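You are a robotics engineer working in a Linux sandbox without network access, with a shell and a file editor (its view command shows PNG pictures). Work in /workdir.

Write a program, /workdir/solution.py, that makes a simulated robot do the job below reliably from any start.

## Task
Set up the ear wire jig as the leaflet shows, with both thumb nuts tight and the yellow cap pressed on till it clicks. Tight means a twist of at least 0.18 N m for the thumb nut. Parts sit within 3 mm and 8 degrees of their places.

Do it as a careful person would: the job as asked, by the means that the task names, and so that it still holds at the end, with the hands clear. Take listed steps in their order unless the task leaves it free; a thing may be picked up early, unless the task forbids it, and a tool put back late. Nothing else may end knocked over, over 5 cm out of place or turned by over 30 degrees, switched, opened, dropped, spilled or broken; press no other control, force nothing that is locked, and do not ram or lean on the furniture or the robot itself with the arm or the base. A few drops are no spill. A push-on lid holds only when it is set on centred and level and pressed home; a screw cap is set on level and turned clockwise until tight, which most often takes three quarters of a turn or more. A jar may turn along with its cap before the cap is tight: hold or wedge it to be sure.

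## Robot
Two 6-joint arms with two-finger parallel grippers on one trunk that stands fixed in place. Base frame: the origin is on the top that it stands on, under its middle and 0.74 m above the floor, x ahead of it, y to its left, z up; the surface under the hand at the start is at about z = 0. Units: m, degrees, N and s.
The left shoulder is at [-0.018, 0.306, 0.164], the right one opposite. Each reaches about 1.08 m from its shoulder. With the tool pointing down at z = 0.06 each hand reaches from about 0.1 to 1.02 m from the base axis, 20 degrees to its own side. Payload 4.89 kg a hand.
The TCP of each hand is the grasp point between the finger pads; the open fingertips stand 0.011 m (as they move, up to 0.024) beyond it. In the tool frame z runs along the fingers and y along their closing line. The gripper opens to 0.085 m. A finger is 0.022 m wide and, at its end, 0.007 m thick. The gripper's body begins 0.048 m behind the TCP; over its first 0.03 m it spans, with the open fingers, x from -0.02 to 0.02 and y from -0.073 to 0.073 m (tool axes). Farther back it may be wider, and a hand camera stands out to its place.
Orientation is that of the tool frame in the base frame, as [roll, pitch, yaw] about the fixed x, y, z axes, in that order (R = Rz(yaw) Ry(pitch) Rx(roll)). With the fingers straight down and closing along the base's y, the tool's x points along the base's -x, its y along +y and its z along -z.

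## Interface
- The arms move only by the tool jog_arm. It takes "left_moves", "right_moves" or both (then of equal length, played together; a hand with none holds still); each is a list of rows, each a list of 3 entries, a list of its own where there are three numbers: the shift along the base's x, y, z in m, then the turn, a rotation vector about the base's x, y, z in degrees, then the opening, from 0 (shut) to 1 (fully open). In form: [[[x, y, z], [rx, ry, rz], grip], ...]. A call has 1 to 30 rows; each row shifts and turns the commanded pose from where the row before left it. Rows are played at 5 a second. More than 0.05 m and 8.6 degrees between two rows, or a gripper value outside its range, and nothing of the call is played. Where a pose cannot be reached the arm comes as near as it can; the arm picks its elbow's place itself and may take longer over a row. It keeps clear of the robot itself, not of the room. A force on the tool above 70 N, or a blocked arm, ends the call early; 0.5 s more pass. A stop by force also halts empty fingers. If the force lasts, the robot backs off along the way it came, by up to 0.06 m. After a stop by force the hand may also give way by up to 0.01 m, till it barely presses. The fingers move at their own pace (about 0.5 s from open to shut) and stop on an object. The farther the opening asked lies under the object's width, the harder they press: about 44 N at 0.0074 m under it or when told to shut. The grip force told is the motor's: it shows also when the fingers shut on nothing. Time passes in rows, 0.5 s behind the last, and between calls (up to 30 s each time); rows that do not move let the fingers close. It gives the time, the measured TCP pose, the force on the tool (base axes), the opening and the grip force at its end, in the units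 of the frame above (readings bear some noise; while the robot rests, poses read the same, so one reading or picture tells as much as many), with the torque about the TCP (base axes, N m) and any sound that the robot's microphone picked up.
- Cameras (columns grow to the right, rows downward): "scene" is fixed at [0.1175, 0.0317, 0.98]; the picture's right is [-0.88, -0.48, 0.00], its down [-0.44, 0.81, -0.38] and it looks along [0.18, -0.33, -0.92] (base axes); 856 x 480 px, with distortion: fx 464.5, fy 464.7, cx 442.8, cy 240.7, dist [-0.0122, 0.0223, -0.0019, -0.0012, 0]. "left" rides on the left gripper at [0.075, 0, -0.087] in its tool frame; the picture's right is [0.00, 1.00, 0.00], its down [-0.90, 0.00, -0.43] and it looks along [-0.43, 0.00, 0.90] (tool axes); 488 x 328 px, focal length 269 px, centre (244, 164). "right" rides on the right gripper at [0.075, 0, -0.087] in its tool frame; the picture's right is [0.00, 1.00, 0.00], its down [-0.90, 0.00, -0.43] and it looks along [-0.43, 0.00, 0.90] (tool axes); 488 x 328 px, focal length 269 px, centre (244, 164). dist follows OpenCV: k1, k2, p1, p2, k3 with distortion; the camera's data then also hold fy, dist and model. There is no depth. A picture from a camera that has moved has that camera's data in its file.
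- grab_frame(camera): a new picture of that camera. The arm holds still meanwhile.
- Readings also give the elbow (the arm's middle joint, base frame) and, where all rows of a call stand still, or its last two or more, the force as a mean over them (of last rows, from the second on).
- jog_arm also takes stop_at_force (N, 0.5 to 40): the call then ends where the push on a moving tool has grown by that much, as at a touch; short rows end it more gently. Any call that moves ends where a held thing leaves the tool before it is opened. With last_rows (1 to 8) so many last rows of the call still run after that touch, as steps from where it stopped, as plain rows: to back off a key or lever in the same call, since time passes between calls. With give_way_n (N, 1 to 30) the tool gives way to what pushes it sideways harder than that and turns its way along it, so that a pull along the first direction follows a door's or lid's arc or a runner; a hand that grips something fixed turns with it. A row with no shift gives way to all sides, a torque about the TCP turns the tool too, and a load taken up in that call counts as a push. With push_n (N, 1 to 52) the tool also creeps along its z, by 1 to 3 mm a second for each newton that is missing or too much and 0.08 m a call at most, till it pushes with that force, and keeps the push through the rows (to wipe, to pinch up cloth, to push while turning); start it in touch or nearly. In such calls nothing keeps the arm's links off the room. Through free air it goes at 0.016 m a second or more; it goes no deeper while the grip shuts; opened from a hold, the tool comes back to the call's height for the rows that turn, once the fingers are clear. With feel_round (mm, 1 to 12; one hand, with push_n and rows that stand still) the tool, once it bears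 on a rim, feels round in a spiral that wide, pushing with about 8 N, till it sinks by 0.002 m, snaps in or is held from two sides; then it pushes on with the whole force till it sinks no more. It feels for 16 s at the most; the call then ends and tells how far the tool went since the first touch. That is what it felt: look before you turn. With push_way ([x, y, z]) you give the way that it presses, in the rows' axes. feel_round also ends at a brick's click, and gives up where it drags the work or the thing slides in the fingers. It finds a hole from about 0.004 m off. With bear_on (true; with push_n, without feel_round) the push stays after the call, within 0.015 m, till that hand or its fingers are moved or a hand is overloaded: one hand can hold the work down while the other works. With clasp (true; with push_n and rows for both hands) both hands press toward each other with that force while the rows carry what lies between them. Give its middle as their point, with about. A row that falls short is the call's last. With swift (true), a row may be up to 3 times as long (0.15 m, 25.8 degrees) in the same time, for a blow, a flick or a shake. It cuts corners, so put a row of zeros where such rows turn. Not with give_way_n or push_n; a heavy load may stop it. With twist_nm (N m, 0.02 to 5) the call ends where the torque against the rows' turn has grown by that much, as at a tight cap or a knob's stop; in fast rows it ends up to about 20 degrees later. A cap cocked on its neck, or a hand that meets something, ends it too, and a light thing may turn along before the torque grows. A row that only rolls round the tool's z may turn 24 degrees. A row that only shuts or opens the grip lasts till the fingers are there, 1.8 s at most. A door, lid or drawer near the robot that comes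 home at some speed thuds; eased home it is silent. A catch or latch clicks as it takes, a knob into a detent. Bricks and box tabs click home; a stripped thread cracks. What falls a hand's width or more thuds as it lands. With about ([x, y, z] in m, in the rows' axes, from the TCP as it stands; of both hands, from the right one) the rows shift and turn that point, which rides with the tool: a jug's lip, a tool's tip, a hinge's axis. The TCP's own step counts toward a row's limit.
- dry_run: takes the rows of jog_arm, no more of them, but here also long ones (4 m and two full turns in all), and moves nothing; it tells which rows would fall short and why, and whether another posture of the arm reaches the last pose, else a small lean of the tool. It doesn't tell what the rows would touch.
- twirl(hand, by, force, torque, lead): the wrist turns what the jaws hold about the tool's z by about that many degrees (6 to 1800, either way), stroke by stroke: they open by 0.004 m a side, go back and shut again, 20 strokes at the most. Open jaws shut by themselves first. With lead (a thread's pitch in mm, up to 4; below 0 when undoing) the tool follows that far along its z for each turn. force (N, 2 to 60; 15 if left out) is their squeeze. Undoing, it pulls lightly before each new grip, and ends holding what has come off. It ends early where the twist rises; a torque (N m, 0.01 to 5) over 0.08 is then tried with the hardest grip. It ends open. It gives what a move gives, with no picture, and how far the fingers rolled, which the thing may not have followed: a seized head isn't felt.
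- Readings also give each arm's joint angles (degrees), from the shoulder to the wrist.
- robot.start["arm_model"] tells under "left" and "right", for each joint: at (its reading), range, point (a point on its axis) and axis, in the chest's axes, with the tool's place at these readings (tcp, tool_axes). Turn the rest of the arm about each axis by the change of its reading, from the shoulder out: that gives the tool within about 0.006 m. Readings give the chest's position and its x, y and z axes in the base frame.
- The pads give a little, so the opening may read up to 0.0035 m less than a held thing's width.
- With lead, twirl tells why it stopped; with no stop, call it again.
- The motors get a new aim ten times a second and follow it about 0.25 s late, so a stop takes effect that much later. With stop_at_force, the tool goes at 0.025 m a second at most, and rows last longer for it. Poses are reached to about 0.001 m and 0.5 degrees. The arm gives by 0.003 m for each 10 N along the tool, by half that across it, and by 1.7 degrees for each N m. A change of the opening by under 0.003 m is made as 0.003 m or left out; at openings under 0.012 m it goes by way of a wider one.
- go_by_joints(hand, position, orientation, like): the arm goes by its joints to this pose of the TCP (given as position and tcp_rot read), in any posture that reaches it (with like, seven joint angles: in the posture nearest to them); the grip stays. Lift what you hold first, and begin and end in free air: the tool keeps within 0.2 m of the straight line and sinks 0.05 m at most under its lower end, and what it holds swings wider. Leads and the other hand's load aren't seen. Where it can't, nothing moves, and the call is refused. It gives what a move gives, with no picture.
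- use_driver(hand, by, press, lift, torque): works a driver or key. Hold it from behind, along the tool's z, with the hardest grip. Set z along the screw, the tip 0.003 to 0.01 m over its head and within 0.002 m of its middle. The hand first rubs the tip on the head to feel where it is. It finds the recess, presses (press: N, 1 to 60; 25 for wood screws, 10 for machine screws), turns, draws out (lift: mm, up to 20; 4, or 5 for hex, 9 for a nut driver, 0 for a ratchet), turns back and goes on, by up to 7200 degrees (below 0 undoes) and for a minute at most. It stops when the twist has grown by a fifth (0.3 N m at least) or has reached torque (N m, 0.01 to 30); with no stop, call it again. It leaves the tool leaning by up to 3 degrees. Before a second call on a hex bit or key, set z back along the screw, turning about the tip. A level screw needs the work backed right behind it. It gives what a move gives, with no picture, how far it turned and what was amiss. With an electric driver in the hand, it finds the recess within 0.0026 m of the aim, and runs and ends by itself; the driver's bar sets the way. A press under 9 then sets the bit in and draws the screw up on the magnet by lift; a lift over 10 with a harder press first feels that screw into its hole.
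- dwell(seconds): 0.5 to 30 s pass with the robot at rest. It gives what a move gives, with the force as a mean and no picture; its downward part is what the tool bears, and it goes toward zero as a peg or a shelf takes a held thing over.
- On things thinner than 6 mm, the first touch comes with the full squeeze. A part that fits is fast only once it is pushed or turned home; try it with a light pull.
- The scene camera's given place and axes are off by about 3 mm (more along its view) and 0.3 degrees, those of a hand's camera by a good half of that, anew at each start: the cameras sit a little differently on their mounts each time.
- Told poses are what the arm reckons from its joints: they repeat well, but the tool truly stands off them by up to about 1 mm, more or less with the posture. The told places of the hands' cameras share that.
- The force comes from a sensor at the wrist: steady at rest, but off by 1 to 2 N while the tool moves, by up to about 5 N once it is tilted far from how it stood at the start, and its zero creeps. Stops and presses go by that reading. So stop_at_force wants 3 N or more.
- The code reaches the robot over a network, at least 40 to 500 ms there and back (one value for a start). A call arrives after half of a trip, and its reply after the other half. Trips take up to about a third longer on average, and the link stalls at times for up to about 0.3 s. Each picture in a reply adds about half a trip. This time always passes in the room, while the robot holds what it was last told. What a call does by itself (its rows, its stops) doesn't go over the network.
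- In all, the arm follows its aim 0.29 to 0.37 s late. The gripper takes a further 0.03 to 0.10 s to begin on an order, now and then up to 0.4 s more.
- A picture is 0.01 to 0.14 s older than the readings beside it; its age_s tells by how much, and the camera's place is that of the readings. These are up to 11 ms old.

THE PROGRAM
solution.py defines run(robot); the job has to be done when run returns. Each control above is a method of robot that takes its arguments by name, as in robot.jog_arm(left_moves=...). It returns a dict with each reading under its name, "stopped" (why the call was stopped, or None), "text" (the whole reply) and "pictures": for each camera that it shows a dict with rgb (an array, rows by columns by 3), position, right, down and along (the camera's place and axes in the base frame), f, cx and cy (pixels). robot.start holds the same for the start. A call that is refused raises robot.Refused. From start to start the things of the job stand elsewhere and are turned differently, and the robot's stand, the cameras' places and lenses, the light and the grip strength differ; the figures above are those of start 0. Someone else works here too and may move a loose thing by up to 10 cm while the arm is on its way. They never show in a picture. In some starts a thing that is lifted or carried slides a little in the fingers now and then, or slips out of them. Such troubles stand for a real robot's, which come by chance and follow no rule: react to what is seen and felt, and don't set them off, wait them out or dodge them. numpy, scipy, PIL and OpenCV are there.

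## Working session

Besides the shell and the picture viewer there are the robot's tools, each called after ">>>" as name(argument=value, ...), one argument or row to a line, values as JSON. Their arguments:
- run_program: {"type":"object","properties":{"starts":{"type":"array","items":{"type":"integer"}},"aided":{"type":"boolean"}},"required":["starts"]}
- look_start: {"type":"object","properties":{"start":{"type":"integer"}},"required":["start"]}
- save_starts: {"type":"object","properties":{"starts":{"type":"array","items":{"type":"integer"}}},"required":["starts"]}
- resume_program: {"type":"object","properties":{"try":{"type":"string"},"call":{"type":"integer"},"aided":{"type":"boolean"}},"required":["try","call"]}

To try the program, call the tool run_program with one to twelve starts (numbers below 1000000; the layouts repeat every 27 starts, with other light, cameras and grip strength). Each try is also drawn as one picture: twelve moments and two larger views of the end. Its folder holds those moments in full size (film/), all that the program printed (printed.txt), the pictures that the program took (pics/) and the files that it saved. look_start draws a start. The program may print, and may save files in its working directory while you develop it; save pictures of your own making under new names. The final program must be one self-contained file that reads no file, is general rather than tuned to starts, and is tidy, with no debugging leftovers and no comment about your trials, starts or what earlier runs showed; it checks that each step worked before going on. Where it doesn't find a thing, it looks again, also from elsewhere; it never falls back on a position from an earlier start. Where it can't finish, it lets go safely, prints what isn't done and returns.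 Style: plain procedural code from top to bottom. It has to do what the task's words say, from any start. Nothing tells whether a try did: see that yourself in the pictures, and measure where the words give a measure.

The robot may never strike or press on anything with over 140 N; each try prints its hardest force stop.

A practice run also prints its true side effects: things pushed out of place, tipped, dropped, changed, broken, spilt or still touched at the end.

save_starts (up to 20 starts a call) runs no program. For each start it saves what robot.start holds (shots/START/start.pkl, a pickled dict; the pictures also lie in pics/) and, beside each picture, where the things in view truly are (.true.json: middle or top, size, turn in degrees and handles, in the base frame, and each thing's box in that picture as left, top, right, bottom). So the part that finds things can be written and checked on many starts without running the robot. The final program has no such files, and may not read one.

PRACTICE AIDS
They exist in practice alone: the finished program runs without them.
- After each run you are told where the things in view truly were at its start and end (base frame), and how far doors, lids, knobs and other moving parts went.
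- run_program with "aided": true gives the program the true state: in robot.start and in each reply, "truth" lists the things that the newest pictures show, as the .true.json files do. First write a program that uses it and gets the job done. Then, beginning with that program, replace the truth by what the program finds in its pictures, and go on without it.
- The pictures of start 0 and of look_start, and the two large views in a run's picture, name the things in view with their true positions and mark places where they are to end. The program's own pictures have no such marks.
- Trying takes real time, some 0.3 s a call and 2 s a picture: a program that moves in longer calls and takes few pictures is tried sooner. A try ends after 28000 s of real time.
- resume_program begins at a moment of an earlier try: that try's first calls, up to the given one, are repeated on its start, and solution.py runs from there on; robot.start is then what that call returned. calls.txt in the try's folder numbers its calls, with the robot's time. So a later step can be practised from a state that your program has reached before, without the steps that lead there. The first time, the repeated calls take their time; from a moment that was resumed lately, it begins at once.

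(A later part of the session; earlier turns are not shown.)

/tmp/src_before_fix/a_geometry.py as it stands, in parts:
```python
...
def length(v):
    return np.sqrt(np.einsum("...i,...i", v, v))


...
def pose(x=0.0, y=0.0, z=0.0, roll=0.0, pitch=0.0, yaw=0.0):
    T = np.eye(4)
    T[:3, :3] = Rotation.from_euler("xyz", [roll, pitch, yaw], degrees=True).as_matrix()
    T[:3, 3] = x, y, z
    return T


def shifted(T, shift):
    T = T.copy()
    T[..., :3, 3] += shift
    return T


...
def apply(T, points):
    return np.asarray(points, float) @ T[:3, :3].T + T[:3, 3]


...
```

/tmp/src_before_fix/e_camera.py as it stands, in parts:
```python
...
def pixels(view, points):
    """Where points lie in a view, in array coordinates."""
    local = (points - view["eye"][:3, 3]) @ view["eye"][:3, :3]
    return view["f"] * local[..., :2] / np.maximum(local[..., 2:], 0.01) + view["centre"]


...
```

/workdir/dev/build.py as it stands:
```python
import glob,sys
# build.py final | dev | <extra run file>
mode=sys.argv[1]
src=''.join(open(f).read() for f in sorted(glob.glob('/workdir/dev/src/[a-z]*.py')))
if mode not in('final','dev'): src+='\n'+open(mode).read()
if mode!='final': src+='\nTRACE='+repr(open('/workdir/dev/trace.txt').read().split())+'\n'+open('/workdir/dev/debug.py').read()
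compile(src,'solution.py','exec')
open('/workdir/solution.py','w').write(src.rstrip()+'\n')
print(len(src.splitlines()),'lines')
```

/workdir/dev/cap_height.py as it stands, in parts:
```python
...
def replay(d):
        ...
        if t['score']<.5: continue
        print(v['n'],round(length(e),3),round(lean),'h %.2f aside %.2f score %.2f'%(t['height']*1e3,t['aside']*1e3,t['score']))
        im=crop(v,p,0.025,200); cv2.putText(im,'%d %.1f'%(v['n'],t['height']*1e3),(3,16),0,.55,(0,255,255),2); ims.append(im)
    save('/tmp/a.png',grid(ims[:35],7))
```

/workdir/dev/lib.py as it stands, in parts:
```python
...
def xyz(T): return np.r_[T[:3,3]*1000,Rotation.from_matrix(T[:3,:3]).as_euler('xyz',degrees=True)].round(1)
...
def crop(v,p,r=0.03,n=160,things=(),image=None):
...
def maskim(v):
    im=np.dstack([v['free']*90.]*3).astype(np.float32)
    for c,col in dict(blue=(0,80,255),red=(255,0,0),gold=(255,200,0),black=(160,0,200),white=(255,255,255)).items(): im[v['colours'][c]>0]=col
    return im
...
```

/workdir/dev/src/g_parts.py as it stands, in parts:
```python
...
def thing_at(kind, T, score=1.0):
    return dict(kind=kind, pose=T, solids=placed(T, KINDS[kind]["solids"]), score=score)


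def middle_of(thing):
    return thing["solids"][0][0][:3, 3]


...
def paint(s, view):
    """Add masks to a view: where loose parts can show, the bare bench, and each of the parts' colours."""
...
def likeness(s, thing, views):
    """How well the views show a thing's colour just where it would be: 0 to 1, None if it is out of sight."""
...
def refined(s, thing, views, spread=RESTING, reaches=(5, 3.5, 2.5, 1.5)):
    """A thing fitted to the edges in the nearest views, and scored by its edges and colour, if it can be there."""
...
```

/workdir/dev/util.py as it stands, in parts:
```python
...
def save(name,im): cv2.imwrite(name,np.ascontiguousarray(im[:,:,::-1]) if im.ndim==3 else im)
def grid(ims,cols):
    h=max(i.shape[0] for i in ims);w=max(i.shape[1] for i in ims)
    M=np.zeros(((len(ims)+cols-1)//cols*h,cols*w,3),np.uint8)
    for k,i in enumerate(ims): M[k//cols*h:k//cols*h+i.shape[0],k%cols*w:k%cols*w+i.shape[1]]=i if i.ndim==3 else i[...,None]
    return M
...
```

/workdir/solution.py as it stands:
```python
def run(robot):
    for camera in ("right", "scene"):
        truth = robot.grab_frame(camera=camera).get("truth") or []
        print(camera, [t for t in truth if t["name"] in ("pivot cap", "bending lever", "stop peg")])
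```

>>> resume_program(
  try="037_start220",
  call=1162,
  aided=true,
)

```text
start 220: the program ran to its end; ended at 3118 s after 2 calls; force stops 0; side effects: none; picture: runs/038_start220/film.png
truly, at the start (base frame, m): large former middle [0.097, -0.696, 0.017], turned -119.0 degrees; small former middle [0.463, -0.468, 0.017], turned -93.0 degrees; stop peg middle [0.368, -0.719, 0.006], turned 0.0 degrees; stop peg middle [0.121, -0.879, 0.017], turned -100.0 degrees; stop peg middle [0.43, -0.583, 0.006], turned 89.0 degrees; wire guide middle [0.327, -0.359, 0.006], turned -138.0 degrees; bending lever middle [0.163, -0.594, 0.013], turned -88.0 degrees; nylon roller middle [0.48, -0.558, 0.007], turned 76.0 degrees; thumb nut middle [0.219, -0.281, 0.008], turned -149.0 degrees; pivot cap middle [0.196, -0.213, 0.008], turned -140.0 degrees; ladybird collar middle [0.427, -0.07, 0.006], turned -90.0 degrees; left wing case middle [0.312, -0.067, 0.006], turned -90.0 degrees; ladybird spot middle [0.491, -0.04, 0.007], turned 90.0 degrees; ladybird spot middle [0.491, -0.092, 0.007], turned 90.0 degrees; right wing case middle [0.312, -0.163, 0.006], turned -90.0 degrees; leaf plaque middle [0.373, 0.13, 0.018], turned -90.0 degrees
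truly, at the end (base frame, m): large former middle [0.304, -0.614, 0.023], turned -65.0 degrees; small former middle [0.338, -0.58, 0.023], turned -121.0 degrees; stop peg middle [0.368, -0.719, 0.006], turned 0.0 degrees; wire guide middle [0.317, -0.497, 0.026], turned -90.0 degrees; bending lever middle [0.378, -0.622, 0.033], turned -90.0 degrees; nylon roller middle [0.378, -0.591, 0.039], turned 63.0 degrees; thumb nut middle [0.351, -0.498, 0.039], turned 11.0 degrees; pivot cap middle [0.377, -0.546, 0.04], turned -95.0 degrees; leaflet middle [0.621, -0.65, 0.133], turned -90.0 degrees; ladybird leg middle [0.444, 0.408, 0.005], turned 0.0 degrees; ladybird leg middle [0.334, 0.408, 0.005], turned 0.0 degrees; ladybird leg middle [0.444, 0.361, 0.005], turned 0.0 degrees; ladybird leg middle [0.334, 0.361, 0.005], turned 0.0 degrees
right [{'name': 'stop peg', 'centre': [0.368, -0.719, 0.006], 'size': [0.013, 0.013, 0.034], 'yaw': 0.0, 'tilt': 90, 'foot_top_z': [-0.001, 0.014]}, {'name': 'stop peg', 'centre': [0.304, -0.546, 0.023], 'size': [0.013, 0.013, 0.034], 'yaw': 125.0, 'tilt': 0, 'foot_top_z': [0.007, 0.04]}, {'name': 'bending lever', 'centre': [0.378, -0.622, 0.033], 'size': [0.177, 0.024, 0.026], 'yaw': -90.0, 'tilt': 0, 'foot_top_z': [0.02, 0.046]}, {'name': 'pivot cap', 'centre': [0.377, -0.546, 0.04], 'size': [0.022, 0.022, 0.015], 'yaw': -95.0, 'tilt': 0, 'foot_top_z': [0.032, 0.047]}]
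scene [{'name': 'stop peg', 'centre': [0.368, -0.719, 0.006], 'size': [0.013, 0.013, 0.034], 'yaw': 0.0, 'tilt': 90, 'foot_top_z': [-0.001, 0.014]}, {'name': 'bending lever', 'centre': [0.378, -0.622, 0.033], 'size': [0.177, 0.024, 0.026], 'yaw': -90.0, 'tilt': 0, 'foot_top_z': [0.02, 0.046]}, {'name': 'pivot cap', 'centre': [0.377, -0.546, 0.04], 'size': [0.022, 0.022, 0.015], 'yaw': -95.0, 'tilt': 0, 'foot_top_z': [0.032, 0.047]}]
```

>>> resume_program(
  try="037_start220",
  call=1167,
  aided=true,
)

```text
start 220: the program ran to its end; ended at 3127 s after 2 calls; force stops 0; side effects: jig peg0 is still touched; picture: runs/039_start220/film.png
truly, at the start (base frame, m): large former middle [0.097, -0.696, 0.017], turned -119.0 degrees; small former middle [0.463, -0.468, 0.017], turned -93.0 degrees; stop peg middle [0.368, -0.719, 0.006], turned 0.0 degrees; stop peg middle [0.121, -0.879, 0.017], turned -100.0 degrees; stop peg middle [0.43, -0.583, 0.006], turned 89.0 degrees; wire guide middle [0.327, -0.359, 0.006], turned -138.0 degrees; bending lever middle [0.163, -0.594, 0.013], turned -88.0 degrees; nylon roller middle [0.48, -0.558, 0.007], turned 76.0 degrees; thumb nut middle [0.219, -0.281, 0.008], turned -149.0 degrees; pivot cap middle [0.196, -0.213, 0.008], turned -140.0 degrees; ladybird collar middle [0.427, -0.07, 0.006], turned -90.0 degrees; left wing case middle [0.312, -0.067, 0.006], turned -90.0 degrees; ladybird spot middle [0.491, -0.04, 0.007], turned 90.0 degrees; ladybird spot middle [0.491, -0.092, 0.007], turned 90.0 degrees; right wing case middle [0.312, -0.163, 0.006], turned -90.0 degrees; leaf plaque middle [0.373, 0.13, 0.018], turned -90.0 degrees
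truly, at the end (base frame, m): large former middle [0.304, -0.614, 0.023], turned -65.0 degrees; stop peg middle [0.368, -0.727, 0.06], turned -3.0 degrees; wire guide middle [0.317, -0.497, 0.026], turned -90.0 degrees; bending lever middle [0.378, -0.622, 0.033], turned -89.0 degrees; nylon roller middle [0.377, -0.591, 0.039], turned 62.0 degrees; thumb nut middle [0.351, -0.498, 0.039], turned 11.0 degrees; pivot cap middle [0.377, -0.546, 0.041], turned -95.0 degrees; leaflet middle [0.621, -0.65, 0.133], turned -90.0 degrees; ladybird leg middle [0.444, 0.408, 0.005], turned 0.0 degrees; ladybird leg middle [0.334, 0.408, 0.005], turned 0.0 degrees; ladybird leg middle [0.444, 0.361, 0.005], turned 0.0 degrees; ladybird leg middle [0.334, 0.361, 0.005], turned 0.0 degrees
right [{'name': 'stop peg', 'centre': [0.368, -0.727, 0.06], 'size': [0.013, 0.013, 0.034], 'yaw': -3.0, 'tilt': 89, 'foot_top_z': [0.052, 0.068]}, {'name': 'bending lever', 'centre': [0.378, -0.622, 0.033], 'size': [0.177, 0.024, 0.026], 'yaw': -89.0, 'tilt': 0, 'foot_top_z': [0.02, 0.046]}, {'name': 'pivot cap', 'centre': [0.377, -0.546, 0.041], 'size': [0.022, 0.022, 0.015], 'yaw': -95.0, 'tilt': 0, 'foot_top_z': [0.034, 0.049]}]
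scene [{'name': 'stop peg', 'centre': [0.368, -0.727, 0.06], 'size': [0.013, 0.013, 0.034], 'yaw': -3.0, 'tilt': 89, 'foot_top_z': [0.052, 0.068]}, {'name': 'bending lever', 'centre': [0.378, -0.622, 0.033], 'size': [0.177, 0.024, 0.026], 'yaw': -89.0, 'tilt': 0, 'foot_top_z': [0.02, 0.046]}, {'name': 'pivot cap', 'centre': [0.377, -0.546, 0.041], 'size': [0.022, 0.022, 0.015], 'yaw': -95.0, 'tilt': 0, 'foot_top_z': [0.034, 0.049]}]
```

```bash
cd /workdir && python dev/build.py final >/dev/null; cmp solution.py dev/solution_037.py; sed -n 76,90p solution.py; sed -n 244,358p solution.py; sed -n 906,1165p solution.py
```

```text
def placed(T, solids):
    return [(T @ middle, half, is_round) for middle, half, is_round in solids]


def distance(solid, points):
    """Signed distance from points to a solid."""
    T, half, is_round = solid
    x, y, z = np.moveaxis(np.abs((points - T[:3, 3]) @ T[:3, :3]), -1, 0)
    over = np.array([np.hypot(x, y) - half[0], z - half[2]] if is_round
                    else [x - half[0], y - half[1], z - half[2]])
    return np.sqrt((np.maximum(over, 0) ** 2).sum(0)) + np.minimum(over.max(0), 0)


def first_hit(solids, eye, rays):
               (first - 0.08 * fore, first + 0.004 * fore, 0.061),
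               (SHOULDER + 0.138 * side, SHOULDER + 0.138 * side + 0.1 * upper, 0.076)]


def fingertip(opening):
    """How far the fingertips stand beyond the TCP."""
    return np.sqrt(0.0575 ** 2 - (opening / 2 - 0.0057) ** 2) - 0.033


@functools.cache
def hand_balls(opening):
    """Balls (x, y, z, radius) in the tool frame that outline the gripper and its camera."""
    pad, tip = opening / 2 / MM, fingertip(opening) / MM
    half = [(x, pad + y, tip - back, 0) for x in (-11, -5.5, 0, 5.5, 11) for y in (0, 7.5)
            for back in (0, 5, 10, 16, 23, 30, 37)] + [(x, pad + 3.7, tip, 0) for x in (-11, 0, 11)]
    for share in np.linspace(0, 1, 7):
        half += [(x * (7 + 6 * share), pad + 12 + 19 * share, tip - 6 - 40 * share, 0) for x in (-1, 0, 1)]
    for share in np.linspace(0, 1, 4):
        half += [(0, pad + 25 + share * (31 - 0.75 * pad), tip - 51 - 43 * share, 10)]
        half += [(x, pad + 7 + share * (6 - pad), (tip - 45) * (1 - share) - 77 * share, 8) for x in (-12, 12)]
    half += [(0, 10, -65, 17), (0, 27, -86, 18), (-41, 6, -97, 17), (-41, 6, -111, 17)]
    half += [(27 * np.cos(a), 27 * np.sin(a), -115, 13) for a in np.radians([18, 54, 90, 126, 162])]
    middle = [(83, 0, -101, 21), (55, 0, -118, 10)]
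    return np.vstack([half, np.array(half) * [1, -1, 1, 1], middle]) * MM


def rim_points(solids):
    """Points round the upper and lower rims of solids."""
    return np.vstack([apply(middle, RIMS[is_round] * half) for middle, half, is_round in solids])


def part_balls(kind, T):
    """A part's outline, as balls without size."""
    return np.pad(rim_points(placed(T, KINDS[kind]["solids"])), ((0, 0), (0, 1)))


def gap_to_solids(points, radii, solids, enough=0.03):
    """For each row of balls, the least gap to the solids; gaps beyond enough are not told apart."""
    gap = np.full(len(points), enough)
    centres = points.mean(1)
    spans = (length(points - centres[:, None]) + radii).max(1)
    lowest = points[..., 2] - radii
    for solid in solids:
        top = solid[0][2, 3] + np.abs(solid[0][2, :3]) @ solid[1]
        if lowest.min() < top + enough and (rows := distance(solid, centres) - spans < enough).any():
            low = np.flatnonzero((lowest[rows] < top + enough).any(0))
            gaps = distance(solid, points[np.ix_(rows, low)]) - radii[low]
            gap[rows] = np.minimum(gap[rows], gaps.min(1, initial=enough))
    return gap


def carried(T, balls):
    """The middles of balls that ride on the tool, for rows of tool poses."""
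    return balls[:, :3] @ T[:, :3, :3].transpose(0, 2, 1) + T[:, None, :3, 3]


def arm_gap(s, q, opening):
    """For rows of joint angles, the room that is left beyond the arm's safety margins."""
    T, links = arm_at(q)
    hand = hand_balls(opening)
    hand = hand[(hand[:, 3] > 0.009) | (hand[:, 2] > hand[:, 2].max() - MM)]
    shares = np.linspace(0, 1, 9)[:, None]
    points = np.concatenate([a[:, None] + shares * (b - a)[:, None] for a, b, _ in links], 1)
    radii = np.repeat([radius for _, _, radius in links], len(shares))
    standing = s["room"] + s["leaflet"] + s["fixtures"] + solids_of(s["seated"])
    room = gap_to_solids(points, radii, standing, 0.045) - 0.012
    bench = (points[..., 2] - radii).min(1) - 0.036
    wrist = slice(4 * len(shares), 7 * len(shares))
    points = np.concatenate([points[:, wrist], carried(T, hand)], 1)
    radii = np.r_[radii[wrist], hand[:, 3]]
    own = [gap_to_solids(points, radii, PEDESTAL, 0.055) - 0.022,
           gap_to_solids(points[:, :-len(hand)], radii[:-len(hand)], TRUNK, 0.045) - 0.012]
    for (a, b, _), radius in zip(links, (0.089, 0.084)):
        offsets, span = points - a[:, None], (b - a)[:, None]
        along = np.clip(np.einsum("...i,...i", offsets, span) / length(span) ** 2, 0, 1)
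        own.append((length(offsets - along[..., None] * span) - radii).min(1) - radius)
    # The robot keeps clear of itself in any case, so a want of room there counts for less.
    own = np.min(own, axis=0)
    barred = [length((q - other) * JOINT_WEIGHTS) / 3 - 0.015 for other in s["barred"]]
    return np.min([room, bench, np.maximum(own, own / 4)] + barred, axis=0)


def without(things, but):
    return [thing for thing in things if not any(thing is other for other in but)]


def solids_of(things):
    return [solid for thing in things for solid in thing["solids"]]


def obstacles(s, but=()):
    """All solids that the hand has to keep clear of, leaving out the things in but."""
    things = without(s["loose"] + s["strangers"] + s["seated"], but)
    return PEDESTAL + TRUNK + s["room"] + s["leaflet"] + s["fixtures"] + solids_of(things)


def clearance(s, T, opening, solids, held=None, enough=0.03):
    """For rows of tool poses, the hand's gap to the solids and the arm's spare room."""
    q = joints_for(T)
    balls = hand_balls(opening)
    if held:
        balls = np.vstack([balls, part_balls(held["kind"], held["pose"])])
    off_axis = length((T[:, :3, 3] - HAND * T[:, :3, 2] - SHOULDER)[:, :2])
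    arm = np.minimum(off_axis - 0.165, 0.1 * np.minimum(q - JOINTS_LOW, JOINTS_HIGH - q).min(1))
    hand = np.zeros(len(T))
    if (rows := arm > -0.02).any():
        arm[rows] = np.minimum(arm[rows], arm_gap(s, q[rows], opening))
    if (rows := arm > -0.02).any():
        hand[rows] = gap_to_solids(carried(T[rows], balls), balls[:, 3], solids, enough)
    return hand, arm


# ---------------------------------------------------------------- moving the arm


def likeness(s, thing, views):
    """How well the views show a thing's colour just where it would be: 0 to 1, None if it is out of sight."""
    kind, body = KINDS[thing["kind"]], thing["solids"][:1]
    top = middle_of(thing)[2] + (np.abs(body[0][0][2, :3]) * body[0][1]).max()
    scores, weights = [], []
    for view in views:
        eye = view["eye"][:3, 3]
        if not sample(view["free"], pixels(view, middle_of(thing))[None, None]):
            continue
        across = np.linalg.svd([middle_of(thing) - eye])[2][1:] * (length(body[0][1]) + 0.004)
        spots = middle_of(thing) + np.mgrid[-1:1:40j, -1:1:40j].T @ across
        at, rays = pixels(view, spots), spots - eye
        depth, around = first_hit(body, eye, rays), first_hit(grown(body, 0.004), eye, rays) < np.inf
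        inside = depth < np.inf
        hits = eye + np.where(inside, depth, 0)[..., None] * rays
        counted = around & (sample(view["free"], at) > 0) & ~(inside & (first_hit(jig_so_far(s), eye, rays) < depth))
        share = (counted & inside).sum() / inside.sum()
        if kind["colour"] == "white":
            counted &= ~inside | (hits[..., 2] > top - 0.003)
        if kind["pinned"]:
            inside &= first_hit(thing["solids"][1:], eye, rays) > depth
        for x, y, radius, z in kind["bores"]:
            inside &= length(hits - apply(thing["pose"], np.array([x, y, z]) * MM)) > radius * MM
        if share > 0.5:
            masks = [view["colours"][kind["colour"]]] + [view["bright"]] * (kind["colour"] == "white")
            scores.append(max((counted & inside & shown).sum() / max(1, (counted & (inside | shown)).sum())
                              for shown in (sample(mask, at) > 0 for mask in masks)))
            weights.append(share ** 2 / length(middle_of(thing) - eye))
    return np.average(scores, weights=weights) if scores else None


def part_edges(kind):
    drawing = KINDS[kind]
    return lambda eye: outline(drawing["solids"], drawing["bores"], eye, 0.0015 if drawing["round"] else 0.003)


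def groove_vote(view, T):
    """Above zero if a view shows the grey groove across a wire guide's top, below zero if the top is plain."""
    spots = apply(T, np.mgrid[-6:6.1:0.5, -7:7.1, 12:13].T[0] * MM)
    if angle_between(view["eye"][:3, 3] - T[:3, 3], T[:3, 2]) > 72 or not in_sight(view, spots[:, 12]).all():
        return 0
    red, _, blue = sample(view["image"], pixels(view, spots), cv2.INTER_LINEAR).mean(0).T + 2
    contrast = (red / blue)[6:-6].max() - (red / blue)[[0, -1]].max()
    return min(contrast - 0.08, 0.2) * (contrast > -0.04)


def pin_vote(view, T, kind):
    """Above zero if a view shows a part's colour hidden where its pin would stand before its head."""
    eye, spots = view["eye"][:3, 3], apply(T, np.linspace(0, 0.0135, 12)[:, None] * UP)
    depth = first_hit(grown(placed(T, KINDS[kind]["solids"][:1]), -MM), eye, spots - eye)
    free, shown = (sample(mask, pixels(view, spots)[None])[0]
                   for mask in (view["free"], view["colours"][KINDS[kind]["colour"]]))
    return (free * (0.2 - shown))[(depth > 1) & (depth < np.inf)].sum()


def right_way_round(kind, T, views):
    """A part's pose, turned over if several views show that its groove or its pin is on the other side."""
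    if len(views) > 1 and kind == "wire guide":
        return max(T, T @ pose(z=0.012, roll=180), key=lambda each: sum(groove_vote(view, each) for view in views))
    if len(views) > 1 and KINDS[kind]["pinned"]:
        over = T @ pose(z=2 * KINDS[kind]["solids"][0][0][2, 3], roll=180)
        votes = np.array([pin_vote(view, over, kind) for view in views])
        if (votes > 0).sum() > 1 and votes.sum() > max(0, sum(pin_vote(view, T, kind) for view in views)):
            return over
    return T


def can_be_there(s, thing):
    """Whether a thing is clear of all that is fixed.  Only a pin may be sunk, in the rack or a hole of the plate."""
    tip = apply(inverse(s["jig"]), thing["pose"][:3, 3])
    at_a_hole = distance(RACK, tip) < 0 or length(np.array([*HOLES.values()]) * MM - tip[:2]).min() < 0.004
    rim = rim_points(thing["solids"][:1] if KINDS[thing["kind"]]["pinned"] and at_a_hole else thing["solids"])
    return min(distance(solid, rim).min() for solid in PEDESTAL + s["room"] + s["fixtures"][:2]) > -0.004


def refined(s, thing, views, spread=RESTING, reaches=(5, 3.5, 2.5, 1.5)):
    """A thing fitted to the edges in the nearest views, and scored by its edges and colour, if it can be there."""
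    views = [view for view in views if in_sight(view, middle_of(thing)[None], s["room"] + s["leaflet"])[0]]
    views = sorted(views, key=lambda view: length(view["eye"][:3, 3] - middle_of(thing)))[:4]
    T, _, support = fit(views, part_edges(thing["kind"]), thing["pose"], spread, reaches, jig_so_far(s))
    thing = thing_at(thing["kind"], right_way_round(thing["kind"], T, views))
    return dict(thing, score=np.sqrt(can_be_there(s, thing) * support * (likeness(s, thing, views) or 0)))


def polished(s, thing, views, spread=RESTING):
    """The best of several fits that begin a little beside a thing's pose."""
    for _ in range(3):
        about = pose(*middle_of(thing))
        turn = 0.003 / length(rim_points(thing["solids"]) - middle_of(thing)).max()
        steps = np.diag([0.003] * 3 + [turn] * 3)[spread > 0.002]
        starts = [about @ nudge(step) @ inverse(about) @ thing["pose"] for step in np.vstack([steps, -steps])]
        best = max((refined(s, thing_at(thing["kind"], T), views, spread) for T in starts), key=score_of)
        if best["score"] < thing["score"] + 0.03:
            break
        thing = best
    return thing


def rests(kind, yaws):
    """The poses in which a part can rest on a level top at z = 0."""
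    if KINDS[kind]["round"]:
        turns = [pose(), pose(pitch=180)] + [pose(pitch=90, yaw=yaw) for yaw in yaws]
    else:
        turns = [pose(yaw=yaw) for yaw in yaws]
    return [shifted(T, -part_balls(kind, T)[:, 2].min() * UP) for T in turns]


def level_under(s, point):
    return max(0.0, 0.1 - first_hit(jig_so_far(s), np.r_[point[:2], 0.1], -UP[None])[0])


def centroid(view, kind, T):
    """The middle of the patch that a part's coloured body makes in a view."""
    rim = rim_points(placed(T, KINDS[kind]["solids"][:1]))
    moments = cv2.moments(cv2.convexHull(np.float32(pixels(view, rim))))
    return np.array([moments["m10"], moments["m01"]]) / moments["m00"]


def stretch(view, spots):
    """The heading, in degrees, and the length of a patch."""
    flat = on_level(view, spots, 0.01)[:, :2]
    x, y = np.linalg.eigh(np.cov(flat.T))[1][:, 1]
    return np.degrees(np.arctan2(y, x)), np.ptp(flat @ [x, y])


def identify(s, view, spots, colour, views):
    """The part, at rest on a level top, that best explains a patch in a view, going by all the views."""
    heading, extent = stretch(view, spots)
    guesses = []
    for kind, drawing in KINDS.items():
        if drawing["colour"] != colour or not 0.3 < extent / (2 * length(drawing["solids"][0][1])) < 2.5:
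            continue
        for T in rests(kind, heading + (np.arange(0, 360, 30) if drawing["round"] else np.r_[-5:6:5, 175:186:5])):
            body, whole = (T @ drawing["solids"][0][0])[:3, 3], part_balls(kind, T)[:, :3].mean(0)
            may_sink = T[2, 2] > 0.9 and drawing["pinned"]
            for level, sunk in [(0, 0), (PLATE_TOP, 0), (0.032, 0)] + [(PLATE_TOP, 0.014)] * bool(may_sink):
                middle, top = (on_level(view, spots.mean(0), level - sunk + body[2] * n) for n in (1, 2))
                if abs(level_under(s, middle - body + whole) - level) < 0.004:
                    guess = shifted(T, middle - body)
                    shifts = [middle - on_level(view, centroid(view, kind, guess), middle[2])]
                    # Of a white part, often the top alone stands out.
                    shifts += [(top - middle) * [1, 1, 0]] if colour == "white" else []
                    guesses += [thing_at(kind, shifted(guess, shift)) for shift in shifts]
    hunch = None
    for some, least in (([view], 0.4), (views, 0.3)):
        scores = np.array([likeness(s, guess, some) or 0 for guess in guesses])
        hunch = dict(guesses[scores.argmax()], score=scores.max() / 2) if guesses else hunch
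        guesses = [guesses[i] for i in np.argsort(-scores) if scores[i] > max(least, scores.max() - 0.2)]
    found = sorted((refined(s, guess, views) for guess in guesses[:12]), key=score_of)
    if found and 0.35 < found[-1]["score"] < 0.8:
        found = [polished(s, thing, views) for thing in found[-1 if len(views) > 4 else -4:]]
    return max(found, key=score_of, default=hunch)


def identify_askew(s, view, spots, kind, views):
    """The pose of a part that best explains a patch, if it may lean or lie on anything."""
    body = KINDS[kind]["solids"][:1]
    if KINDS[kind]["round"]:
        turns = [pose(pitch=np.degrees(np.arccos(z)), yaw=137.5 * i) for i, z in enumerate(np.linspace(1, -1, 50))]
    else:
        turns = [pose(roll=roll, pitch=pitch, yaw=stretch(view, spots)[0])
                 for roll in range(0, 360, 45) for pitch in (-15, 0, 15, 90, 165, 180, 195)]
    guesses = []
    for T in turns:
        things = [thing_at(kind, shifted(T, on_level(view, spots.mean(0), height) - (T @ body[0][0])[:3, 3]))
                  for height in np.arange(0.007, 0.055, 0.006)]
        guesses.append(max((dict(thing, score=likeness(s, thing, views) or 0) for thing in things), key=score_of))
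    least = max(0.35, max(guess["score"] for guess in guesses) - 0.25)
    found = []
    for guess in guesses:
        if guess["score"] > least:
            T = fit(views, lambda eye: outline(body, [], eye), guess["pose"], LEANING, (7, 4), jig_so_far(s))[0]
            found.append(refined(s, guess if KINDS[kind]["round"] else thing_at(kind, T), views, LEANING))
    found = [polished(s, thing, views, LEANING) for thing in sorted(found, key=score_of)[-3:]]
    return max(found, key=score_of, default=None)


def patches(s, views):
    """The patches of colour in the views, as (view, pixels, colour), the best seen first."""
    found = []
    for view in views:
        inner = cv2.erode(view["free"], np.ones((5, 5)), borderValue=0)
        for colour, mask in view["colours"].items():
            count, labels, stats, centres = cv2.connectedComponentsWithStats(
                cv2.morphologyEx(mask, cv2.MORPH_OPEN, np.ones((3, 3))))
            for label in range(1, count):
                place = on_level(view, centres[label], 0.01)
                depth = (place - view["eye"][:3, 3]) @ view["eye"][:3, 2]
                if stats[label, 4] * (depth / view["f"]) ** 2 > 9e-5 and length(place - s["jig"][:3, 3]) < 0.56:
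                    spots = np.argwhere(labels == label)
                    rank = length(place - view["eye"][:3, 3]) + (not inner[tuple(spots.T)].all())
                    found.append((rank + 2 * (colour in ("black", "white")), view, spots[:, ::-1], colour))
    return [patch[1:] for patch in sorted(found, key=lambda patch: patch[0])]


def covers(things, view, spots):
    solids = grown(solids_of(things), 0.003)
    rays = rays_through(view, spots[::len(spots) // 50 + 1])
    return (first_hit(solids, view["eye"][:3, 3], rays) < np.inf).mean() > 0.6


def gap_between(thing, other):
    """The gap between two things, going by their rims and middles; below zero where they overlap."""
    return min(distance(solid, np.vstack([rim_points(b["solids"]), middle_of(b)])).min()
               for a, b in ((thing, other), (other, thing)) for solid in a["solids"])


def enter(s, thing):
    """List a thing as loose, unless its place is better explained by one that is listed."""
    rivals = [other for other in s["loose"] if gap_between(thing, other) < -0.0035]
    if all(thing["score"] > other["score"] for other in rivals):
        s["loose"] = without(s["loose"], rivals) + [thing]


def take_stock(s, views):
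    """Bring the list of loose things up to date with new views.  What is no part is kept as a stranger."""
    for view in views:
        paint(s, view)
    doubtful = []
    for thing in list(s["loose"]):
        score = likeness(s, thing, views)
        if score is not None and score < 0.65:
            doubtful.append(thing)
            thing["score"] = min(thing["score"], (thing["score"] + score) / 2)
            if score < 0.3:
                s["loose"] = without(s["loose"], [thing])
    for name in ("strangers", "hunches"):
        s[name] = [thing for thing in s[name]
                   if not any(in_sight(view, middle_of(thing)[None], margin=40)[0] for view in views)]
    unknown = []
    for view, spots, colour in patches(s, views):
        known = [thing for thing in without(s["loose"], doubtful) + s["seated"]
                 if colour in (colour_of(thing), "black", "white")]
        if not covers(known, view, spots):
            thing = identify(s, view, spots, colour, views)
            if thing and thing["score"] > 0.5:
                enter(s, thing)
                continue
            if thing:
                s["hunches"].append(thing)
            if colour != "white" and view["bare"][tuple(spots.T[::-1])].mean() > 0.9:
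                unknown.append((view, spots))
    for view, spots in unknown:
        (x, y), size, yaw = cv2.minAreaRect(np.float32(on_level(view, spots, 0.008)[:, :2] / MM))
        if min(size) > 12 and not covers(s["loose"] + s["strangers"], view, spots):
            box = pose(x * MM, y * MM, 0.007, yaw=yaw), np.r_[size, 14] * MM / 2, False
            s["strangers"].append(dict(solids=[box]))


def survey(s, views=()):
    """Look the whole bench over, each time from other places."""
    views, turn = list(views), next(s["turns"])
    lean, side, away, near = [(0, None, 0.3, -0.16), (28, 90, 0.3, -0.2), (15, 270, 0.36, -0.12)][turn % 3]
    ys = np.linspace(0.3, -0.3, 4) if turn == 0 else np.linspace(0.42, -0.3, 5)
    for x, y in [(0.1, y) for y in ys] + [(near, y) for y in ys[::-1]]:
        with contextlib.suppress(NoWay):
            views.append(look_at(s, apply(s["jig"], [x, y, 0.01]), away, lean, side))
    take_stock(s, views)
```

```bash
cd /workdir && sed -n 884,904p solution.py; cat > /tmp/peg.py <<'E'
__name__='x'
exec(open('dev/cap_height.py').read())
s,views=replay('runs/037_start220')
for v in views[3:12]: paint(s,v)
ims=[]
c=np.array([.368,-.719,.0065])
T=pose(roll=90); T=shifted(T,c-apply(T,[0,0,.017]))
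print(T[:3,3])
peg=thing_at('stop peg',T)
for v in views:
    s['seated']=[thing_at(kind,s['jig']@T) for kind,T in STEPS[:(10 if v['n']>350 else 0)]]
    p=middle_of(peg); e=v['eye'][:3,3]-p; q=pixels(v,p)
    if length(e)>(0.25 if v['n']>350 else .4) or not(30<q[0]<458 and 30<q[1]<298) or e@v['eye'][:3,2]>0 or not v['open'][int(q[1]),int(q[0])]: continue
    paint(s,v); t=refined(s,peg,[v]); l=likeness(s,t,[v])
    print(v['n'],round(length(e),3),'score %.2f'%t['score'],l,xyz(t['pose']))
    im=crop(v,p,0.04,150,[t]); cv2.putText(im,'%d %.2f'%(v['n'],t['score']),(3,16),0,.5,(0,255,255),2); ims+=[im,crop(v,p,.04,150,image=maskim(v))]
save('/tmp/a.png',grid(ims[:60],10))
E
python /tmp/peg.py
```

```text
    metre = view["f"] / view["eye"][2, 3]

    def against(operation, size):
        return light / cv2.morphologyEx(light, operation, np.ones((int(size * metre) | 1,) * 2))

    pit = against(cv2.MORPH_CLOSE, 0.009) < 0.62
    grey = (green > 0.72 * red) & (blue > 0.72 * green) & (blue < 1.6 * red)
    pale = grey & (blue > 0.97 * red) & (light > 0.5)
    view["bright"] = np.uint8(pale & (against(cv2.MORPH_OPEN, 0.028) > 1.24))
    # The plate is often as bright as the roller, which then shows only as an island bounded by edges.
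    even = np.uint8(pale & (cv2.morphologyEx(np.log(light), cv2.MORPH_GRADIENT, np.ones((2, 2))) < 0.07))
    even = cv2.erode(even, np.ones((2, 2)), anchor=(0, 0))
    _, labels, stats, _ = cv2.connectedComponentsWithStats(even, connectivity=4)
    island = cv2.dilate(np.uint8(stats[:, 2:4].max(1) < 0.03 * metre)[labels], np.ones((5, 5)))
    view["colours"] = {name: np.uint8(mask) & view["free"] for name, mask in dict(
        blue=(blue > 1.7 * red) & (blue > 0.25),
        red=green < 0.55 * red,
        gold=(blue < np.interp(light, [1.1, 1.6], [0.63, 0.88]) * green) & (green > 0.62 * red) & ~pit,
        black=grey & (against(cv2.MORPH_CLOSE, 0.028) < 0.55),
        white=view["bright"] & (island | view["bare"])).items()}

[ 0.368  -0.702   0.0065]
15 0.283 score 0.71 0.8773584905660379 [ 368.2 -701.     6.5   90.     0.    -1.5]
18 0.287 score 0.76 0.8434163701067615 [ 368.3 -700.8    6.5   90.     0.    -1.6]
22 0.319 score 0.73 0.9184952978056427 [ 368.3 -701.     6.5   90.     0.    -1.7]
40 0.308 score 0.69 0.8380681818181818 [ 368.5 -701.3    6.5   90.    -0.    -0.3]
140 0.316 score 0.78 0.8850931677018632 [ 368.5 -699.6    6.5   90.     0.    -0.8]
143 0.271 score 0.84 0.8494318181818182 [ 368.4 -702.2    6.5   90.     0.     0.1]
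165 0.388 score 0.54 0.5 [ 367.5 -699.2    6.5   90.    -0.    -0.9]
356 0.234 score 0.61 0.5828220858895705 [ 367.9 -702.     6.5   90.    -0.    -0.5]
485 0.249 score 0.74 0.6788990825688074 [ 368.9 -700.7    6.5   90.     0.    -2.2]
589 0.239 score 0.00 None [ 368.  -702.     6.5   90.     0.     0. ]
595 0.237 score 0.77 0.6816608996539792 [ 368.  -701.     6.5   90.     0.    -0.8]
653 0.184 score 0.60 0.572 [ 368.4 -702.     6.5   90.     0.    -1.1]
656 0.186 score 0.68 0.8024691358024691 [ 368.1 -702.6    6.5   90.    -0.    -0.8]
659 0.19 score 0.64 0.8037135278514589 [ 369.  -701.4    6.5   90.    -0.    -2.5]
662 0.189 score 0.64 0.6614583333333334 [ 368.3 -701.7    6.5   90.    -0.    -0.8]
666 0.237 score 0.67 0.6689895470383276 [ 366.1 -701.2    6.5   90.     0.     3.5]
672 0.249 score 0.64 0.6403508771929824 [ 368.9 -700.2    6.5   90.     0.    -2.2]
678 0.19 score 0.66 0.745920745920746 [ 368.2 -702.2    6.5   90.    -0.    -0.4]
681 0.208 score 0.73 0.7582417582417582 [ 368.4 -702.4    6.5   90.    -0.    -1. ]
684 0.207 score 0.70 0.5983263598326359 [ 367.7 -702.     6.5   90.     0.     0.1]
687 0.188 score 0.73 0.7953890489913544 [ 368.3 -701.2    6.5   90.     0.    -0.6]
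716 0.186 score 0.78 0.9060150375939849 [ 369.  -701.6    6.5   90.     0.    -1.8]
720 0.188 score 0.00 None [ 368.  -702.     6.5   90.     0.     0. ]
723 0.217 score 0.86 0.9095238095238096 [ 368.1 -701.9    6.5   90.     0.     0.1]
726 0.215 score 0.64 0.7234513274336283 [ 367.9 -702.6    6.5   90.    -0.     0.9]
785 0.191 score 0.75 0.8062015503875969 [ 368.9 -701.3    6.5   90.    -0.    -1.9]
788 0.186 score 0.66 0.6069958847736625 [ 367.9 -701.7    6.5   90.    -0.    -0.5]
791 0.185 score 0.69 0.7397260273972602 [ 368.5 -701.8    6.5   90.     0.    -1.5]
794 0.188 score 0.80 0.8721590909090909 [ 368.4 -702.4    6.5   90.    -0.    -1.3]
870 0.191 score 0.72 0.8141361256544503 [ 368.4 -702.3    6.5   90.     0.    -1.1]
872 0.168 score 0.73 0.828125 [ 367.8 -702.1    6.5   90.    -0.    -0.4]
874 0.157 score 0.75 0.8005050505050506 [ 367.6 -702.2    6.5   90.     0.     0.1]
882 0.185 score 0.59 0.7586206896551724 [ 367.9 -702.3    6.5   90.    -0.     0.1]
888 0.189 score 0.66 0.8010075566750631 [ 369.  -701.8    6.5   90.    -0.    -2.3]
891 0.185 score 0.73 0.7790432801822323 [ 368.4 -701.9    6.5   90.     0.    -0.8]
894 0.191 score 0.74 0.7761194029850746 [ 367.9 -701.3    6.5   90.    -0.     0.6]
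897 0.185 score 0.59 0.5971074380165289 [ 368.4 -702.3    6.5   90.    -0.    -1. ]
941 0.176 score 0.84 0.770573566084788 [ 367.9 -702.1    6.5   90.    -0.    -0.2]
944 0.183 score 0.58 0.7597087378640778 [ 368.7 -702.4    6.5   90.    -0.    -2.4]
948 0.205 score 0.63 0.7377450980392157 [ 368.4 -701.9    6.5   90.    -0.    -1.2]
951 0.199 score 0.00 None [ 368.3 -701.2    6.5   90.    -0.    -0.1]
954 0.201 score 0.64 0.8771331058020477 [ 368.4 -701.3    6.5   90.    -0.    -1.4]
960 0.208 score 0.55 0.6772151898734177 [ 367.5 -702.4    6.5   90.     0.     1.2]
1021 0.191 score 0.74 0.8023715415019763 [ 369.  -701.1    6.5   90.    -0.    -1.9]
1024 0.186 score 0.62 0.615866388308977 [ 368.2 -701.9    6.5   90.    -0.    -0.9]
1027 0.185 score 0.71 0.7494252873563219 [ 368.5 -702.     6.5   90.     0.    -1.4]
1030 0.187 score 0.81 0.8636363636363636 [ 368.2 -702.1    6.5   90.    -0.    -0.5]
1058 0.189 score 0.79 0.8143459915611814 [ 369.1 -700.9    6.5   90.     0.    -2.2]
1061 0.19 score 0.68 0.6065573770491803 [ 368.5 -702.     6.5   90.    -0.    -1. ]
1064 0.184 score 0.70 0.7307692307692307 [ 368.6 -702.2    6.5   90.    -0.    -1.7]
1067 0.181 score 0.77 0.8328767123287671 [ 368.9 -702.5    6.5   90.    -0.    -1.8]
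1083 0.191 score 0.76 0.8095238095238095 [ 369.  -700.9    6.5   90.    -0.    -2. ]
1086 0.186 score 0.65 0.6208333333333333 [ 367.8 -701.9    6.5   90.    -0.    -0.8]
1089 0.184 score 0.71 0.7398190045248869 [ 368.5 -702.1    6.5   90.     0.    -1.2]
1092 0.188 score 0.86 0.88 [ 368.  -702.2    6.5   90.    -0.    -0.1]
1120 0.166 score 0.66 0.6891891891891891 [ 368.9 -702.7    6.5   90.     0.    -2.8]
1201 0.19 score 0.75 0.7959999999999999 [ 368.9 -700.7    6.5   90.    -0.    -1.9]
1204 0.186 score 0.62 0.6228813559322034 [ 367.9 -702.2    6.5   90.    -0.    -0.3]
1207 0.185 score 0.71 0.7319819819819819 [ 368.4 -702.1    6.5   90.     0.    -1.2]
1210 0.188 score 0.74 0.8785310734463276 [ 367.9 -702.3    6.5   90.    -0.     0. ]
1227 0.171 score 0.74 0.7439824945295405 [ 368.1 -702.1    6.5   90.    -0.    -0. ]
1273 0.215 score 0.00 None [ 366.9 -701.     6.5   90.    -0.    -5.5]
```

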